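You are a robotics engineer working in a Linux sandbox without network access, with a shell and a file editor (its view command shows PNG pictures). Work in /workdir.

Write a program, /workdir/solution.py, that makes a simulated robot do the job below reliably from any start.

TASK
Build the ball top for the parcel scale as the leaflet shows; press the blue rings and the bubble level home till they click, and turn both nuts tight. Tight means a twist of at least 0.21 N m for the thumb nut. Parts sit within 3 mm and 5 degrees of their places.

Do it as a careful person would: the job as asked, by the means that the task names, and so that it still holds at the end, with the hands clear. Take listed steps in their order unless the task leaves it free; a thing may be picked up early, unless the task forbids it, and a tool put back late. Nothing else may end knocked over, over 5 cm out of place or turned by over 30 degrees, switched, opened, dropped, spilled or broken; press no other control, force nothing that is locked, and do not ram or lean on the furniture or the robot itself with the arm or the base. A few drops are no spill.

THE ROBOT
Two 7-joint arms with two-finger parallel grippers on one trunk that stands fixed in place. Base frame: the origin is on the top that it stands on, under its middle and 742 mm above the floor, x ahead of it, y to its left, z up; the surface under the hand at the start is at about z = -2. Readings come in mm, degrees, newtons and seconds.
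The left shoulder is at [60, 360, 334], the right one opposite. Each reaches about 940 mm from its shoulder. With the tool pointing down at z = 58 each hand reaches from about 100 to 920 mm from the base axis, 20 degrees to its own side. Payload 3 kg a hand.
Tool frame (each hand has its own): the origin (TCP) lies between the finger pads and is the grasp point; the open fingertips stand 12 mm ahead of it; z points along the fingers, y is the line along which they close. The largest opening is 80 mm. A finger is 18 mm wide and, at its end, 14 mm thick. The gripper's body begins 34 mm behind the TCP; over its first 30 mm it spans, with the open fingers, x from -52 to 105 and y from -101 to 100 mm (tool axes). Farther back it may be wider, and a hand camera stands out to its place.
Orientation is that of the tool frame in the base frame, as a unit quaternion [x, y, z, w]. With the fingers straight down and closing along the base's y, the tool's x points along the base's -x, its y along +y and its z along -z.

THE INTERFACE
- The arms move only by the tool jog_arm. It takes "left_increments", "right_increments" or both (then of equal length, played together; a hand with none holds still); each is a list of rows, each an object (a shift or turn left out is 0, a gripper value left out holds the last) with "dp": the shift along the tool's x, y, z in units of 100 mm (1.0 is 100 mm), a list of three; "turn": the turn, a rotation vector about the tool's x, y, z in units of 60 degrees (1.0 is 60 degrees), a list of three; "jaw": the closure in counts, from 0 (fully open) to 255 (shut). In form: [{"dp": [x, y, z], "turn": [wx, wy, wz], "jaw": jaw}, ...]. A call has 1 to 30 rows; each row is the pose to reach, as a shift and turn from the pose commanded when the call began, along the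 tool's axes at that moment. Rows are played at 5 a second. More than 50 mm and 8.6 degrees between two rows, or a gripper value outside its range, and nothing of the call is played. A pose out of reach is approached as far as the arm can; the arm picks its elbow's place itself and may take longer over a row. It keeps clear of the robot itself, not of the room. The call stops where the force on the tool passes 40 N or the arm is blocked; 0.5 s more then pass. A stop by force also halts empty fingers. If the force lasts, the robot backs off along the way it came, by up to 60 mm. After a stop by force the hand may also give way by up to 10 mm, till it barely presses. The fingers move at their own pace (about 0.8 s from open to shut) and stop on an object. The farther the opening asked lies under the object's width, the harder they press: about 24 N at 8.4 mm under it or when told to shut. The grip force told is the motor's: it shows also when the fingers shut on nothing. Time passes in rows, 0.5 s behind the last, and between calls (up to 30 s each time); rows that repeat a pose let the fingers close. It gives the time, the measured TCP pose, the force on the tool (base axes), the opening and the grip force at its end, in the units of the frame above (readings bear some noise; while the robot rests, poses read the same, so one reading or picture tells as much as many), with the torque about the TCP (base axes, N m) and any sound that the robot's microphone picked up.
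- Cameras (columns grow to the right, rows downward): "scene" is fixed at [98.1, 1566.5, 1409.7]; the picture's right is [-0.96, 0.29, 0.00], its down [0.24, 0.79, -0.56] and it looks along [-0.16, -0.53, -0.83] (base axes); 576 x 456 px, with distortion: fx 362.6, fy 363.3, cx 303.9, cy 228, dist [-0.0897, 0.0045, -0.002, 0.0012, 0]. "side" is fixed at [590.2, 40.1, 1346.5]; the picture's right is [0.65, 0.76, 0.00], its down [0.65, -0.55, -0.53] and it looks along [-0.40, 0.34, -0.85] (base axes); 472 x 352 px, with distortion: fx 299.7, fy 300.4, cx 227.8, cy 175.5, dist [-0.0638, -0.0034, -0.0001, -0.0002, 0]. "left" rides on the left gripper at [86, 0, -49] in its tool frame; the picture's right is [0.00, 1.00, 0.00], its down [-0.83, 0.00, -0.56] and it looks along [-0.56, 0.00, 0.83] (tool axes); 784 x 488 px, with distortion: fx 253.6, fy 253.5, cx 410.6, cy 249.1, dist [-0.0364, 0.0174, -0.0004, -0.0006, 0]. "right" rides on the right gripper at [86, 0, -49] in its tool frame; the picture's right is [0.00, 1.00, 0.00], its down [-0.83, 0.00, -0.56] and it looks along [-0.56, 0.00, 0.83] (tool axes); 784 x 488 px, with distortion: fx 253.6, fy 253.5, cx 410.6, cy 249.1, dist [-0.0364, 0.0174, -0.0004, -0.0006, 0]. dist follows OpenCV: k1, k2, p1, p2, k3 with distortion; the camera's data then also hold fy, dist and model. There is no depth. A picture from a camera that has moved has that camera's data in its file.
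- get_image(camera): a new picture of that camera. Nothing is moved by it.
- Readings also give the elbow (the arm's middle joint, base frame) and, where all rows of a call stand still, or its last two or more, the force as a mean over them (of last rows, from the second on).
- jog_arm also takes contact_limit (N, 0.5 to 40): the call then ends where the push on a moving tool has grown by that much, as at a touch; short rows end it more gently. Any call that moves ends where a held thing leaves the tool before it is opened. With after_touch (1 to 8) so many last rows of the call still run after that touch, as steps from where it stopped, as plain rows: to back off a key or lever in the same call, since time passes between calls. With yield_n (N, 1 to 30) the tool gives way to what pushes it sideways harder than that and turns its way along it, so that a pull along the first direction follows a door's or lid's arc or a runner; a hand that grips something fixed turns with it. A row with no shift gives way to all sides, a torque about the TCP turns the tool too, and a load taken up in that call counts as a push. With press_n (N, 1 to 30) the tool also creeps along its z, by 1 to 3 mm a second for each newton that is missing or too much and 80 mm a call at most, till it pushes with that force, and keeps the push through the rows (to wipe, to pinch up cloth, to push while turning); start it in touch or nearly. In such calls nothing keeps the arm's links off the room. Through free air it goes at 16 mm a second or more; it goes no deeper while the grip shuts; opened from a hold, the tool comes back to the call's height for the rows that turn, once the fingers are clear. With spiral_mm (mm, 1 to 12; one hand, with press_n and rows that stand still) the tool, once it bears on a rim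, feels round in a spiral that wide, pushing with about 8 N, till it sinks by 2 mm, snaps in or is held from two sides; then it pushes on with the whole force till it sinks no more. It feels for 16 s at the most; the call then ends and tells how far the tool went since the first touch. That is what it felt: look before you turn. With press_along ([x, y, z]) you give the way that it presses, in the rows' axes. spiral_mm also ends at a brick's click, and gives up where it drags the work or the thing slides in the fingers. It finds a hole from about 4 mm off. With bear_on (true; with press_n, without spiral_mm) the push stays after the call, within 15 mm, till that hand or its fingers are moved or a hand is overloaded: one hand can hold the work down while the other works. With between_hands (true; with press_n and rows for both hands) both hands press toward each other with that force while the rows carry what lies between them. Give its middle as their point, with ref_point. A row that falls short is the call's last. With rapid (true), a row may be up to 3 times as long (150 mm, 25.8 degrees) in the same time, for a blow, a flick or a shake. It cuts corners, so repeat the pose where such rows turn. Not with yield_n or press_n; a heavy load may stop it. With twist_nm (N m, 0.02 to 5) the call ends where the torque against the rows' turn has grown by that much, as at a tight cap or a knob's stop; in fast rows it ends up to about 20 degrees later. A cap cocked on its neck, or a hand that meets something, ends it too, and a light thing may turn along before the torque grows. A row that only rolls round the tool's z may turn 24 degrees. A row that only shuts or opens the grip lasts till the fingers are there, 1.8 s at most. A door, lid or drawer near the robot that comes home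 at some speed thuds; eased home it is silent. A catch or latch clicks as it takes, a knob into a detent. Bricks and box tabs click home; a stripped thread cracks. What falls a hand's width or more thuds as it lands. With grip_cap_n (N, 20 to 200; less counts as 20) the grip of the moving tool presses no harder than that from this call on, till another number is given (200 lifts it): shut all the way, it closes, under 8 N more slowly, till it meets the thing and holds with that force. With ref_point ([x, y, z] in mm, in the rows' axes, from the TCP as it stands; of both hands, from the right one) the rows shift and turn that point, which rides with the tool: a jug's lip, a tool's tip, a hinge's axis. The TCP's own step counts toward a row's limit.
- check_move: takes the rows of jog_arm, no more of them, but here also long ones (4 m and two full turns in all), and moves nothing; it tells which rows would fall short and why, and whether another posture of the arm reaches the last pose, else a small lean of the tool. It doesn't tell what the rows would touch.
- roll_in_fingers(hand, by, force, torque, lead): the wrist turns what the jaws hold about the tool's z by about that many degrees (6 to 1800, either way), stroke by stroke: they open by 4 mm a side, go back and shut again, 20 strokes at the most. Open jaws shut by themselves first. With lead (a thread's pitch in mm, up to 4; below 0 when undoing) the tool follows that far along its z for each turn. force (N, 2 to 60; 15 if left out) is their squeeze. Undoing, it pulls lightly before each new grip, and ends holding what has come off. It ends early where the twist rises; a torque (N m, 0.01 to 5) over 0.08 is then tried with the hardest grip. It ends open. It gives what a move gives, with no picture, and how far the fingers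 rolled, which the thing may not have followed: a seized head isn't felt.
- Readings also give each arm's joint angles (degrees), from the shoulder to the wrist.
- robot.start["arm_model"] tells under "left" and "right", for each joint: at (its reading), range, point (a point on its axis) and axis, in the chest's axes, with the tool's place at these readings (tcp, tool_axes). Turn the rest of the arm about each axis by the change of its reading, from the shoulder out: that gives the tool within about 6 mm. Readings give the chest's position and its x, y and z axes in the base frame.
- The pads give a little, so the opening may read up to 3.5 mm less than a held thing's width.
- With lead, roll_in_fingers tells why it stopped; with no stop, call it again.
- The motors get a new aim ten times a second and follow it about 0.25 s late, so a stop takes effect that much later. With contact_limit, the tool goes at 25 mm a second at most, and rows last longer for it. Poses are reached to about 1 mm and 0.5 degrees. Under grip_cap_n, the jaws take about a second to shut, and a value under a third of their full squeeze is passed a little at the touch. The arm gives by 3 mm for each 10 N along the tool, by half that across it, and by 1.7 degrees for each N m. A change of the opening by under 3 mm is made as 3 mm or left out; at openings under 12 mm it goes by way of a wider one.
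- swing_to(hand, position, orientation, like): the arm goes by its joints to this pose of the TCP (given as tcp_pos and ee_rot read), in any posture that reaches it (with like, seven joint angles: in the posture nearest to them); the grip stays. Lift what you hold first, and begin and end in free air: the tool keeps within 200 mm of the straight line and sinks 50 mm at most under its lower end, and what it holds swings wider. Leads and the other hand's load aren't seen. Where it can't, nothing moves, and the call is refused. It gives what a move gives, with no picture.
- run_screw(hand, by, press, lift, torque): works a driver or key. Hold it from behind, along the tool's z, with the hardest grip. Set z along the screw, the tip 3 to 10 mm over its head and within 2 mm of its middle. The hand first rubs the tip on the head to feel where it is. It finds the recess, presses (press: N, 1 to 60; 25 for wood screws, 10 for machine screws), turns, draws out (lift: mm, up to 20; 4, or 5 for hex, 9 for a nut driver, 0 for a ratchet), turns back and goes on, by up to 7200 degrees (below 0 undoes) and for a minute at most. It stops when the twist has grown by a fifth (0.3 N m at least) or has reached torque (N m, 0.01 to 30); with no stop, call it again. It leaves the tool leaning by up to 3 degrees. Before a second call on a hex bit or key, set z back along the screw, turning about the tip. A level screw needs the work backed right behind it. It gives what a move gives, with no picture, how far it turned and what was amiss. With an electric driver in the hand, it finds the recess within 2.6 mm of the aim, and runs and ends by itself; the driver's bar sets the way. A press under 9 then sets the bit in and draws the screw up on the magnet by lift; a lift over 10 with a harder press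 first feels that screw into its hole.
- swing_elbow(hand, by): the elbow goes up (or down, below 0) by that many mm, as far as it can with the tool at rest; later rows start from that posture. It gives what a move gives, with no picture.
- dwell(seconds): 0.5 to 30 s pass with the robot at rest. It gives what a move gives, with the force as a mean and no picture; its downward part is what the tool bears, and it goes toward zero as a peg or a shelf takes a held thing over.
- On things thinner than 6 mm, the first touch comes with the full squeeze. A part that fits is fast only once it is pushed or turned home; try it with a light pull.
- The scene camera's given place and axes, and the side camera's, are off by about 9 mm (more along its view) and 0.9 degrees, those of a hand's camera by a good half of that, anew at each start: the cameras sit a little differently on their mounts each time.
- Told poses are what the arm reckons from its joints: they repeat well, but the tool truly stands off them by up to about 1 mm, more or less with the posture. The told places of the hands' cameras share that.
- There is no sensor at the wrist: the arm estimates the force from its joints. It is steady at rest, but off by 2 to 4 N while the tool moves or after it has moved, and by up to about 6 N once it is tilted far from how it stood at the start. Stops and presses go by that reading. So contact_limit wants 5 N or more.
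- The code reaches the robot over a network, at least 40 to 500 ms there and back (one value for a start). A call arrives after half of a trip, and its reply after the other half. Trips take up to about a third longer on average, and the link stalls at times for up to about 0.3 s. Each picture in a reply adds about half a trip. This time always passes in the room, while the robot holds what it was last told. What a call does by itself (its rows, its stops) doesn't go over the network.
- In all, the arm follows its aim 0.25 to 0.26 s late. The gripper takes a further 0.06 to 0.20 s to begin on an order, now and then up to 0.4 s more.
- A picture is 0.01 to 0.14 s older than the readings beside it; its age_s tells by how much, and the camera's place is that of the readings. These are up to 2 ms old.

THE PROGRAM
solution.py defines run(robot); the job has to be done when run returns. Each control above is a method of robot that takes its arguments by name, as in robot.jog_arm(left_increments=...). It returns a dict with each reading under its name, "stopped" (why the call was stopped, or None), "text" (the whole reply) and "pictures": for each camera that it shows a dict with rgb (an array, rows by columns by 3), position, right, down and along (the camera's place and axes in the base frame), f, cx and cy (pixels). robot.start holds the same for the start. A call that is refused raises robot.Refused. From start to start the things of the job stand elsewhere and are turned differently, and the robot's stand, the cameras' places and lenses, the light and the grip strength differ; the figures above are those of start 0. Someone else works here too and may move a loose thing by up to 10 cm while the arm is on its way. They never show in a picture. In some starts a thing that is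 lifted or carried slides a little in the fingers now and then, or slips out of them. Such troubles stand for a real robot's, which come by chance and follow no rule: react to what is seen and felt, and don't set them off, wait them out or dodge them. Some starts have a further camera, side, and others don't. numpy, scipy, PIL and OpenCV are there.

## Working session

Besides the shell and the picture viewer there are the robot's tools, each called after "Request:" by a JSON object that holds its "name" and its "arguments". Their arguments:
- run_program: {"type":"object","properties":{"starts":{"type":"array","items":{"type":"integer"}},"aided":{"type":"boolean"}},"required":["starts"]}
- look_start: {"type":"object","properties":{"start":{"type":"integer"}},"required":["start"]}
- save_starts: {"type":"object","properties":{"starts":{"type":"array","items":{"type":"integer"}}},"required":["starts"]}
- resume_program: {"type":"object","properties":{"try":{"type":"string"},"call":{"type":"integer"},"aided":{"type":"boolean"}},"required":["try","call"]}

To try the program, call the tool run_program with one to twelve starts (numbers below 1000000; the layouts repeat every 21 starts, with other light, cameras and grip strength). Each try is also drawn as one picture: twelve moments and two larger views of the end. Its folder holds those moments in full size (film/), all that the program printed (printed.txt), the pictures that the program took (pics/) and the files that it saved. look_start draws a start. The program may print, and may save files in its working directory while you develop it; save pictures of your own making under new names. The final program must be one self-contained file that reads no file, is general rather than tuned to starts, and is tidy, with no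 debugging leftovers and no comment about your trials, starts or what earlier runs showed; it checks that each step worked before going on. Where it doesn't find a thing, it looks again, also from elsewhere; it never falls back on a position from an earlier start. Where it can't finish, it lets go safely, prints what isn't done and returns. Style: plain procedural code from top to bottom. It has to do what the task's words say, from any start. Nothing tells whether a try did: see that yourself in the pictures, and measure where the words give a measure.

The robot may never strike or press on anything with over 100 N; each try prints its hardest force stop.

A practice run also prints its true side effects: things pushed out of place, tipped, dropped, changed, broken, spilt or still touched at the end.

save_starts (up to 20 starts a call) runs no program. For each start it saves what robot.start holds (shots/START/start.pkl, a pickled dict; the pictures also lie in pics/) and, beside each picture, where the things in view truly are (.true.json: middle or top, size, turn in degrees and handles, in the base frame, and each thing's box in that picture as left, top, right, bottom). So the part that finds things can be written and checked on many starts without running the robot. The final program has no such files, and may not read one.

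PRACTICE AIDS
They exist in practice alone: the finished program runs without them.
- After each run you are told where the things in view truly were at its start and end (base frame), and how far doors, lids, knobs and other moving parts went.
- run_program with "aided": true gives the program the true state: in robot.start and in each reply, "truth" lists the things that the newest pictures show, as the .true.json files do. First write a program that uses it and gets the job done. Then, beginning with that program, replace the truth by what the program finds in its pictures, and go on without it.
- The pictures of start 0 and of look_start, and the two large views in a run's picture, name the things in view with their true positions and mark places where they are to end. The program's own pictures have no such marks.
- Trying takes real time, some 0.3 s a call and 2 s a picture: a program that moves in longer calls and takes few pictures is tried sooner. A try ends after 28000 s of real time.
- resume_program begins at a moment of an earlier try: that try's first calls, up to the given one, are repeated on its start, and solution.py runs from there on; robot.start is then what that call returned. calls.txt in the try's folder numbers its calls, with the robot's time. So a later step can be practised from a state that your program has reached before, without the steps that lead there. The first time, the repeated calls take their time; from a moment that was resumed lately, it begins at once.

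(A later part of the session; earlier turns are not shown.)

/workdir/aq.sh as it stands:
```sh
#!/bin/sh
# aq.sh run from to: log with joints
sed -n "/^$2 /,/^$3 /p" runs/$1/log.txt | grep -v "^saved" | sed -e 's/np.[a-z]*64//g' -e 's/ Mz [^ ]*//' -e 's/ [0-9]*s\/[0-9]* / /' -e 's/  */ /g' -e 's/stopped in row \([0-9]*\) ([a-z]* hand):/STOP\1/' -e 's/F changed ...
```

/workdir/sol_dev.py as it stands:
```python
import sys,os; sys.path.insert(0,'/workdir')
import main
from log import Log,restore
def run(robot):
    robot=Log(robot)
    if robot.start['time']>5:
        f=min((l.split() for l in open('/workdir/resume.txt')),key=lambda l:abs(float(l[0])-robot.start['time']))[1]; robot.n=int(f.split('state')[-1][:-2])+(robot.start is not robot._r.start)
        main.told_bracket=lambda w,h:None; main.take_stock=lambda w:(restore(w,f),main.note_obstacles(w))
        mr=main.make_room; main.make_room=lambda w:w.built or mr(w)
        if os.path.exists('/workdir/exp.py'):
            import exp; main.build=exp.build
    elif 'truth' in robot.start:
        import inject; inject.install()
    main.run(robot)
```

```bash
cd /workdir; ls runs | tail -14 | tr '\n' ' '; python sm.py 059 | sed 's/RAKE[^|]*\]/RAKE/' | cut -c1-520
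```

```text
052_start142 052_start143 053_start144 053_start145 053_start146 053_start148 053_start149 053_start150 059_start1010 059_start1072 059_start1093 059_start148 059_start149 059_start8 059_start1010  SHIFT [0. 0.]|cu|cu-12|cu|cu|cu|ba|ba|ba|ba|ba|ri|ri|ri|ri|ri|le|ba|nu 2100:T0.01 2130:T-0.09|nu 310:F-0.27 910:F0.26 2110:T-0.09 2140:F0.42
059_start1072  SHIFT [0. 0.]|cu|cu|cu|cu|cu-12|ba|ba|ba|ba|ba24|ri|riR|ri-12|ri-12|ba-33~ RAKE (array([134.8, 601.9, looka|ba-33~ RAKE (array([134.9, 601.1, looka|ba-33~ RAKE (array([134.6, 601.6, looka|ba-33~ RAKE (array([134.5, 601.7, looka|ba-33~ RAKE (array([134.7, 600.9, looka|ba-33~ RAKE (array([134.6, 602. looka|ba-33~ RAKE (array([134.4, 602.4, looka|ba-33~ RAKE (array([134.4, 602.3, looka|ba-33~ RAKE (array([134.7, 601.7, SLIP@657 FAIL@657 looka looka|ba-33~ RAKE (array([134.7, 601.5, SLIP@684 FAIL@684 loo
059_start1093  SHIFT [0. 0.]|cus|cu|cu|cu FAIL@138 looka|cus|cu|ba|ba|ba|ba|ba|ri|ri|ri|ri|ri-12|les|ba-12|nu 2120:T-0.02 2150:T-0.41|nu 2100:T-0.09 2130:T-0.14
059_start148  SHIFT [0. 0.]|cu|cu|cu|cus|cu-12|ba|ba|ba|ba|ba24(0.54)|ri|riR|ri-12|ri-12|ba-33~ RAKE (array([133.4, 601.1, looka|ba-33~ RAKE (array([133.8, 602.2, looka|ba-33~ RAKE (array([133.6, 602.4, looka|ba-33~ RAKE (array([133.7, 602.1, looka|ba-33~ RAKE (array([133.7, 603.2, looka|ba-33~ RAKE (array([133.6, 601.9, looka|ba-33~ RAKE (array([133.7, 602.9, looka|ba-33~ RAKE (array([133.9, 602. looka|ba-33~ RAKE (array([133.6, 602.3, looka|ba-33~ RAKE (array([133.8, 602.3, looka|ba-33~ RAKE (array([133.6, 603.2,
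059_start149  SHIFT [0. 0.]|cu|cu|cu FAIL@104 looka|cu-12|cus|ba-33~ FAIL@160 looka looka|ba-33~ FAIL@191 looka looka|ba-33~ FAIL@223 looka looka|le-12~|ba-24~ FAIL@268 looka looka|ba-24~ FAIL@298 looka looka|ba-24~ FAIL@328 looka looka|ba-24~ FAIL@358 looka looka|ba-24~ FAIL@388 looka looka|ba-24~ FAIL@418 looka looka|ba-24~ FAIL@448 looka looka|ba-24~ FAIL@478 looka looka|ba-24~ FAIL@508 looka looka|ba-24~ FAIL@538 looka looka
059_start8  SHIFT [40. 60.]|le~ SHIFT [40. 60.] HIT@97 SHIFT [40. 60.]|cu-12~ SHIFT [40. 60.] HIT@130 SHIFT [40. 60.] HIT@140 SHIFT [30. 50.] HIT@150 SHIFT [30. 40.] HIT@160 SHIFT [0. 0.]|cus|cuR|cuR|cu-12 SLIP@242 SLIP@243 FAIL@243 looka|Fc36~ FAIL@268 looka looka(0.19) looke|cuR-24 SHORT@346 FAIL@348 looka|cuR-36~|cuR|Fc36~ FAIL@410 looka looka(0.17) looke|Sc12~ looka looka(0.18) looke looka(0.18) looke
```

```bash
cd /workdir && grep -n -A9 -m1 "^RAKE" runs/059_start148/log.txt | cut -c1-330; echo; sh aq.sh 059_start149 153 160 260; sh aq.sh 059_start149 263 268 260; echo; sh aq.sh 059_start8 92 101 260;  sh aq.sh 059_start8 127 132 260
```

```text
575:RAKE (array([133.4, 601.1,  20.7]), array([  7.8, -89.7,   0. ]), np.float64(13.826098915175292), array([ 0.,  0., 80.]))
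576-397 695s/923 swing l [414.1 717.4 129.2] F [ 1  2 -3] Mz -0.05 op 19.9 q [-85  14  36 143 -11  16 -60] dq 2
577-398 697s/925 swing l [320.2 734.3 211. ] F [ 2  1 -2] Mz 0.08 op 19.9 q [-87  -5  32 144   0  42 -87] dq 0
578-399 698s/927 swing l [269.7 682.4 305.6] F [ 1  2 -3] Mz 0.04 op 19.9 q [ -83  -24   23  144   13   67 -116] dq 5
579-400 700s/929 swing l [200.7 666.7 198.4] F [-1  1 -2] Mz 0.09 op 19.9 q [ -82  -14   13  153   13   60 -145] dq 1
580-401 701s/932 swing l [133.7 601.9 100.4] F [3 4 1] Mz 0.77 op 19.9 q [ -84   -2    5  161   12   53 -173] dq 7
581-402 702s/932 jog_a l conta=10 [133.4 601.4 100.7] F [3 4 0] Mz 1.03 op 20.1 q [ -83   -2    5  161   12   53 -173] 
582-403 708s/938 jog_a l conta=10 [133.5 599.6  21.1] F [1 1 0] Mz 0.78 op 20.5 q [ -77   16    1  158   14   39 -176] 
583-404 714s/944 jog_a l conta=10 [141.2 514.3  20.3] F [ 5  6 -1] Mz 0.8 op 21.0 q [ -76   11    8  172   27   30 -180] 
584-405 717s/947 jog_a l [133.7 600.7  20.8] F [ 2 -1 -1] Mz 0.75 op 20.2 q [ -77   16    1  159   16   38 -177] 

153 pic 45 left
 platter 0.7 [0. 0.1 -0.1 0.]
 check cup (-80, -52) 1.07
STEP bar (0, 70) [860.3 778.1 -4.4] left 22.6 False 32.0 pitch -33 [-100 2 25 0 0] 0 [(3), (1)] [0. 0. 80.]
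154 l [627. 759.8 111.4] F [2 -2 1] op 32.4 q [-33 41 -3 93 2 46 41] 
155 swing l [804.9 695.1 100.3] F [-1 -3 3] op 32.4 q [-4 60 -26 77 0 22 44] dq 0
156 pic 46 left
 seen again bar 0.88 0.81 [0.4 0.2 -0.4 -0. -0.]
157 l [805.1 695.5 55.1] F [0 -1 2] op 32.4 q [-4 65 -26 74 1 20 46] 
158 l [805.1 695.4 47.9] F [1 -2 3] op 32.4 q [-4 66 -26 73 1 19 46] 
159 l conta=6 [804.9 695.4 41.] F [2 -1 2] op 32.4 q [-4 67 -26 72 1 20 46] STOP5 touch
160 l [804.2 695.2 99.7] F [1 -2 2] op 32.4 q [-3 60 -27 77 0 21 45] 
263 swing l [805.5 696.7 105.1] F [2 0 1] op 32.4 q [-11 59 -17 70 -1 34 40] dq 0
264 pic 80 left
 seen again bar 0.96 0.84 [0. 0.1 0.1 0. -0.]
265 l [804.9 696.8 72.6] F [1 -1 1] op 32.4 q [-12 62 -17 68 0 32 41] 
266 l [806. 696.5 65.6] F [1 -1 2] op 32.4 q [-12 64 -17 67 0 32 41] 
267 l conta=6 [806.2 697.4 32.4] F [1 1 2] op 32.4 q [-12 68 -16 64 0 31 41] STOP13 touch
268 l [805.9 697.1 104.1] F [2 0 1] op 32.4 q [-11 59 -17 69 0 34 40] 

92 swing r [274.9 72.8 90.] F [0 -1 -1] op 77.0 q [62 16 2 140 -1 24 -42] dq 2
93 pic 31 right
 platter 1.0 [-0.3 0.5 0.5 0.]
94 r [274.6 73. 40.9] F [2 -1 -1] op 77.0 q [62 24 2 139 -2 17 -42] 
95 r conta=10 [274.2 72.5 20.9] F [1 0 -2] op 77.0 q [62 27 2 138 -2 14 -41] 
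96 r [274.2 72.5 21.] F [1 0 -2] op 64.5 q [62 27 1 138 -2 14 -40] 
97 r [276.5 76.8 19.8] F [4 3 -2] op 63.8 q [62 28 2 137 -2 16 -40] STOP3 F passed its limit at 47 N 
98 r [275.6 75.8 20.] F [0 1 -2] op 77.0 q [62 28 1 137 -3 16 -40] 
99 r [275.7 75.6 99.5] F [0 -1 0] op 77.0 q [61 15 3 140 -2 26 -41] 
100 pic 32 right
 platter 1.0 [0.1 -1.4 0.2 1.1]
SHIFT [40. 60.] [('cup', array([174., 248.]))] [111. 8.]
STEP cup (-80, 20) [173.7 247.8 -9.8] left 20.8 False 50.0 pitch -12 [0 0 39 0 100] 0 [(5), (5)] [0. 0. 80.]
101 swing r [465.7 -112.4 453.] F [0 0 1] op 77.0 q [32 -15 0 118 -1 78 -20] dq 1
127 r [275.7 76.2 40.5] F [1 0 -1] op 77.0 q [61 24 2 138 -2 17 -43] 
128 r conta=10 [276. 76.1 21.2] F [0 -1 0] op 77.0 q [61 27 2 138 -3 15 -42] 
129 r [276.3 76.1 21.3] F [0 0 5] op 64.5 q [62 27 2 138 -2 15 -41] 
130 r [276.8 77.8 21.] F [1 -2 1] op 63.8 q [62 28 2 137 -2 16 -41] STOP3 F passed its limit at 40 N 
131 r [276.8 77.8 21.] F [1 -1 -1] op 77.0 q [62 28 2 137 -2 16 -41] 
132 r [276.1 77.1 100.6] F [0 1 -1] op 77.0 q [60 15 3 140 -2 26 -42] 
```

```bash
cd /workdir && for r in 044_start110 044_start131 040_start68 036_start47 032_start47; do grep -h -A1 "op 6[345]\.[0-9] q" runs/$r/log.txt 2>/dev/null | grep "op 6" | head -2 | cut -c1-120; done; sh aq.sh 059_start8 138 163 150 | grep -v "op 77"; sh aq.sh 059_start8 236 243; sh aq.sh 059_start8 254 268 230 | grep -v spotted; sh aq.sh 059_start8 403 410 230; grep -A14 "STEP Sc" runs/059_start8/log.txt | sed 's/  */ /g' | cut -c1-150
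```

```text
165 400s/526 jog_a r [303.1 334.2  24.9] F [ 5 -2  0] Mz -0.57 op 65.7 q [64 64  8 62  0 63 40] 
166 406s/531 jog_a r [346.1 107.4  27. ] F [-4 16  2] Mz 0.03 op 65.4 q [ 49  34   8 119   2  36  25] 
145 324s/474 jog_a r [302.8 341.2  27.3] F [ 0 -5  3] Mz -0.15 op 65.8 q [64 66  8 58  0 66 39] 
146 330s/480 jog_a r [346.4 114.1  29.1] F [-7 14  6] Mz 0.1 op 65.5 q [ 49  35   8 117   2  38  25] 
167 386s/567 jog_a r [302.7 341.2  24.4] F [ 0 -8  6] Mz -0.64 op 65.8 q [64 66  9 58  0 65 39] 
168 392s/572 jog_a r [310.9 110.6  25.6] F [ 2 14  0] Mz -0.65 op 65.6 q [ 51  33  10 122   2  34  28] 
139 r [276.7 77.8 22.] F [-3 0 2] op 64.0 q [64 27 0 137 1 16 -44] 
140 r [279.9 83.1 20.4] F [2 2 1] op 63.8 q [64 28 0 135 1 17 -45] STOP4 F passed its limit at 40 N 
143 pic 37 right
 platter 1.0 [0.5 -1.2 -0.3 1.4]
SHIFT [30. 50.] [] [99. 21.]
146 pic 38 right
 platter 0.99 [-0.2 0.1 0.1 0.]
149 r [279.8 82.7 20.1] F [0 0 -1] op 64.5 q [63 28 1 136 -1 16 -44] 
150 r [282.7 89.5 19.3] F [2 2 0] op 63.8 q [62 29 1 134 -2 18 -45] STOP4 F passed its limit at 46 N 
153 pic 39 right
 platter 1.0 [0.5 -1.5 0.1 1.8]
SHIFT [30. 40.] [] [88. 16.]
156 pic 40 right
 platter 0.99 [0.3 -0.3 -0.3 0.]
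159 r [282.4 88.9 20.5] F [-2 0 2] op 64.7 q [61 29 2 135 -3 17 -45] 
160 r [288. 96.7 18.6] F [4 7 0] op 63.8 q [61 30 2 132 -3 18 -45] STOP4 F passed its limit at 40 N 
163 pic 41 right
236 swing l [230. 393.5 108.4] F [0 -1 2] op 49.9 q [-47 8 52 161 156 -28 -2] dq 4
237 pic 54 left
 seen again cup 0.82 0.64 [-1.3 3.5 0.]
238 l [228.6 397.4 48.1] F [1 0 3] op 49.9 q [-24 19 35 163 130 -20 30] 
239 l [229.6 396.9 40.3] F [1 -1 3] op 49.9 q [-19 20 31 164 126 -18 35] 
240 l conta=6 [229.8 396.7 28.6] F [1 -3 3] op 49.9 q [-12 21 25 164 121 -15 42] 
241 l [229.8 396.8 28.5] F [1 -3 3] op 31.9 q [-12 21 25 164 121 -15 42] 
242 l [230.5 397.8 109.2] F [1 -1 1] op 0.0 q [-49 7 54 161 156 -28 -4] STOP5 the held thing left the tool; cp is now the measured one
243 l [230.5 397.8 109.1] F [1 -1 1] op 0.0 q [-49 7 53 161 156 -28 -4] STOP1 the held thing left the tool; cp is now the measured one
254 swing l [274. 364.3 199.3] F [-1 0 2] op 80.1 q [7 -36 2 171 -12 68 -22] dq 0
255 pic 56 left
256 swing l [284. 386.2 199.2] F [0 -1 1] op 80.1 q [-2 -30 0 168 -7 68 -10] dq 0
257 pic 57 left
258 swing l [273.6 432. 198.7] F [0 -2 1] op 80.1 q [-22 -30 -2 168 6 68 11] dq 0
259 pic 58 left
260 swing l [255.6 447.6 199.6] F [-2 -4 1] op 80.1 q [-32 -36 -2 171 12 68 22] dq 1
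261 pic 59 left
 platter 0.97 [0.5 0. -0.3 -0.1]
 looked about 5 [] []
STEP Fcup (-80, -52) [255.9 447.7 -9.7] left 25.9 False 80 pitch 36 [0 2 20 0 0] 0 [(3), (4)] [0. 0. 80.]
262 l [255.5 447.6 199.6] F [-2 -4 1] op 80.1 q [-32 -36 -2 171 12 68 22] 
263 swing l [254.9 449.6 90.5] F [-1 -2 2] op 80.1 q [-28 -3 -5 166 16 52 8] dq 4
264 pic 60 left
 seen again fallen cup 0.6 0.47 [0.2 -0.1 -0.2 0.2 -0.]
265 l [254.3 449.5 46.1] F [-1 -2 2] op 80.1 q [-28 8 -4 165 21 43 4] 
266 l [254.6 448.7 37.8] F [-2 -3 1] op 80.1 q [-28 10 -3 164 22 41 3] 
267 l conta=6 [255. 448.4 21.9] F [-2 -3 3] op 80.1 q [-30 14 0 163 23 38 2] STOP7 touch
268 l [254.6 448.3 90.2] F [-2 -2 -2] op 80.1 q [-30 -3 -3 166 16 52 8] 
403 swing l [397.9 404.6 480.3] F [-2 -2 2] op 80.1 q [-10 -31 -1 126 6 97 3] dq 1
404 swing l [385.5 452.2 262.9] F [-2 -3 2] op 80.1 q [-20 -17 -2 146 12 75 5] dq 0
405 swing l [255. 446.7 93.2] F [-1 -3 1] op 80.1 q [-26 -4 -7 167 17 52 9] dq 4
406 pic 101 left
 seen again fallen cup 0.65 0.43 [0.7 0.6 -0.2 -0.9 -0.]
407 l [256.4 447.7 46.1] F [0 -2 2] op 80.1 q [-25 8 -6 164 22 43 3] 
408 l [256.5 447.3 38.] F [0 -2 2] op 80.1 q [-29 10 -2 164 22 42 3] 
409 l conta=6 [256.4 448. 21.8] F [-1 -3 2] op 80.1 q [-29 14 -2 163 24 39 2] STOP7 touch
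410 l [255.6 447.5 93.1] F [0 -4 -1] op 80.1 q [-29 -4 -4 166 16 52 8] 
STEP Scup (80, -52) [251.7 441.7 -9.3] left 42.4 False 56.0 pitch 12 [ 0 0 17 0 270] 0 [np.int64(4), np.int64(5)] [ 0. 0. 80.]
486 986s/1365 jog_a l [567.2 287.8 322.2] F [0 0 2] Mz -0.07 op 56.1 q [ 12 -4 1 124 -15 64 -68] 
487 987s/1365 swing l [567.1 288.5 482.4] F [-2 -1 0] Mz 0.01 op 56.1 q [ 12 -7 1 105 -13 86 -73] dq 0
488 989s/1366 swing l [577.2 265.1 407.2] F [-1 0 1] Mz -0.13 op 56.1 q [ -5 -10 11 121 14 63 -86] dq 0
489 990s/1367 swing l [582. 325.5 343. ] F [-4 -4 2] Mz 0.18 op 56.1 q [-20 -14 19 138 41 39 -99] dq 3
490 991s/1368 swing l [600.1 372.8 367.8] F [-2 -4 1] Mz 0.2 op 56.1 q [ -15 -15 13 140 66 25 -121] dq 0
491 993s/1368 swing l [580.8 439.7 361.7] F [-1 -1 2] Mz 0.02 op 56.1 q [ -8 -16 4 143 90 11 -143] dq 0
492 994s/1369 swing l [522.8 490.2 323.5] F [-2 -2 2] Mz 0.15 op 56.1 q [ -4 -17 -1 146 111 -2 -160] dq 4
493 995s/1369 swing l [438.2 493.3 270.4] F [-1 -1 2] Mz 0.19 op 56.1 q [ 9 -18 -14 149 132 -18 -179] dq 7
494 996s/1370 swing l [350.3 441.3 235.1] F [1 0 1] Mz -0.01 op 56.1 q [ 25 -20 -30 151 155 -33 -198] dq 12
495 1000s/1372 swing l [251.2 441.6 87.6] F [ 0 -1 3] Mz 0.01 op 56.1 q [ -52 16 50 159 136 -28 -175] dq 1
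496 pic 131 left
497 1001s/1373 jog_a l [251.4 441.3 61.1] F [ 0 -1 3] Mz 0.01 op 56.1 q [ -42 20 43 160 126 -26 -162] 
498 1002s/1373 jog_a l [251.8 441.6 53.3] F [ 1 -1 2] Mz 0.07 op 56.1 q [ -41 21 41 160 124 -25 -160] 
499 1005s/1375 jog_a l conta=6 [251.1 441.6 7.9] F [-1 0 2] Mz -0.02 op 56.1 q [ -18 25 22 164 98 -15 -129] 
```

```bash
cd /workdir && cat > solution.py <<'E'
def run(robot):
    r=robot.dwell(seconds=.5)
    for c in ('left','scene','right'):
        r=robot.get_image(camera=c)
        print([(t['name'],t['centre'],t['yaw'],t['tilt'],t['foot_top_z']) for t in (r['truth']['things'] if isinstance(r['truth'],dict) else r['truth']) if 'bar' in t['name'] or 'ring' in t['name'] and t['centre'][2]<10])
E
```

```text
(no output)
```

Request:
{"name": "resume_program", "arguments": {"try": "059_start148", "call": 404, "aided": true}}

```text
start 148: the program ran to its end; ended at 717 s after 4 calls; force stops 0; side effects: bt stop is still touched; picture: runs/060_start148/film.png
truly, at the start (base frame, mm): ball top platter middle [381.0, 424.0, 25.0], turned -101.0 degrees; ball cup middle [237.0, 393.0, 7.0], turned -15.0 degrees; steel ball middle [405.0, 637.0, 4.0], turned 107.0 degrees; ball cup middle [182.0, 582.0, 7.0], turned 63.0 degrees; steel ball middle [407.0, 195.0, 4.0], turned -121.0 degrees; ball cup middle [269.0, 691.0, 7.0], turned 128.0 degrees; steel ball middle [260.0, 464.0, 4.0], turned 81.0 degrees; ball cup middle [338.0, 688.0, 7.0], turned 97.0 degrees; steel ball middle [492.0, 95.0, 4.0], turned 163.0 degrees; ball cup middle [568.0, 552.0, 7.0], turned -136.0 degrees; steel ball middle [488.0, 147.0, 4.0], turned 163.0 degrees; stop bar middle [616.0, 626.0, 4.0], turned 176.0 degrees; retaining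 ring middle [256.0, 266.0, -3.0], turned 88.0 degrees; retaining ring middle [260.0, 165.0, -3.0], turned -3.0 degrees; retaining ring middle [331.0, 230.0, -3.0], turned 60.0 degrees; retaining ring middle [155.0, 360.0, -3.0], turned 115.0 degrees
truly, at the end (base frame, mm): ball top platter middle [381.0, 424.0, 25.0], turned -101.0 degrees; ball cup middle [316.0, 355.0, 17.0], turned 104.0 degrees; steel ball middle [416.0, 500.0, 30.0], turned 108.0 degrees; ball cup middle [345.0, 513.0, 17.0], turned -98.0 degrees; steel ball middle [374.0, 426.0, 30.0], turned -52.0 degrees; ball cup middle [387.0, 342.0, 17.0], turned 37.0 degrees; steel ball middle [316.0, 355.0, 30.0], turned 53.0 degrees; ball cup middle [416.0, 500.0, 17.0], turned 135.0 degrees; steel ball middle [387.0, 342.0, 30.0], turned 52.0 degrees; ball cup middle [374.0, 426.0, 17.0], turned -110.0 degrees; steel ball middle [345.0, 513.0, 30.0], turned -137.0 degrees; stop bar middle [158.0, 417.0, 24.0], turned 99.0 degrees; retaining ring middle [374.0, 426.0, 30.0], turned 177.0 degrees; retaining ring middle [416.0, 500.0, 32.0], turned -63.0 degrees; retaining ring middle [387.0, 342.0, 30.0], turned 129.0 degrees; retaining ring middle [155.0, 360.0, -3.0], turned 115.0 degrees
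[('stop bar', [158.0, 417.0, 24.0], 99.0, 9, [-7.0, 54.0]), ('retaining ring', [155.0, 360.0, -3.0], 115.0, 0, [-9.0, 3.0])]
[('stop bar', [158.0, 417.0, 24.0], 99.0, 9, [-7.0, 54.0]), ('retaining ring', [155.0, 360.0, -3.0], 115.0, 0, [-9.0, 3.0])]
[('stop bar', [158.0, 417.0, 24.0], 99.0, 9, [-7.0, 54.0]), ('retaining ring', [155.0, 360.0, -3.0], 115.0, 0, [-9.0, 3.0])]
```

```bash
cd /workdir && cp sol_dev.py solution.py && ls && wc -l src/*.py
```

```text
__pycache__
aq.sh
at.sh
balls.pkl
build.sh
c1.txt
c2.txt
cam.py
closeups.pkl
dev.py
e1.py
e2.py
e3.py
ed.py
exp_old.py
exp_old2.py
fallback1.py
final.py
g.sh
inject.py
ld.py
lg.sh
log.py
main.py
mk.py
mont.py
pics
resume.txt
runs
s1.txt
s2.txt
shots
sim.py
sim2.py
sims.sh
sm.py
sol_dev.py
solution.py
src
src_bak1
src_bak2
src_bak3
src_bak4
src_bak5
src_bak6
src_bak7
src_bak8
src_bak9
stands.py
start0
strip.py
t1.py
t10.py
t11.py
t12.py
t13.py
t14.py
t15.py
t16.py
t17.py
t18.py
t2.py
t20.py
t21.py
t22.py
t23.py
t24.py
t25.py
t26.py
t3.py
t30.py
t31.py
t32.py
t33.py
t34.py
t35.py
t36.py
t37.py
t38.py
t39.py
t4.py
t40.py
t41.py
t42.py
t43.py
t44.py
t45.py
t46.py
t47.py
t48.py
t49.py
t5.py
t50.py
t51.py
t52.py
t53.py
t54.py
t55.py
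t56.py
t57.py
t58.py
t59.py
t6.py
t60.py
t61.py
t62.py
t63.py
t64.py
t65.py
t66.py
t67.py
t68.py
t69.py
t7.py
t70.py
t71.py
t72.py
t73.py
t74.py
t75.py
t76.py
t77.py
t78.py
t79.py
t8.py
t80.py
t81.py
t82.py
t83.py
t84.py
t85.py
t86.py
t87.py
t88.py
t89.py
t9.py
t90.py
t91.py
t92.py
t93.py
t94.py
t95.py
t96.py
t97.py
tr.py
v
   139 src/00_head.py
    75 src/10_geometry.py
   257 src/20_planning.py
   122 src/30_motion.py
   280 src/40_camera.py
    59 src/50_platter.py
   168 src/55_room.py
   306 src/60_parts.py
   355 src/70_pick.py
   236 src/80_place.py
   117 src/85_shift.py
   254 src/90_run.py
  2368 total
```

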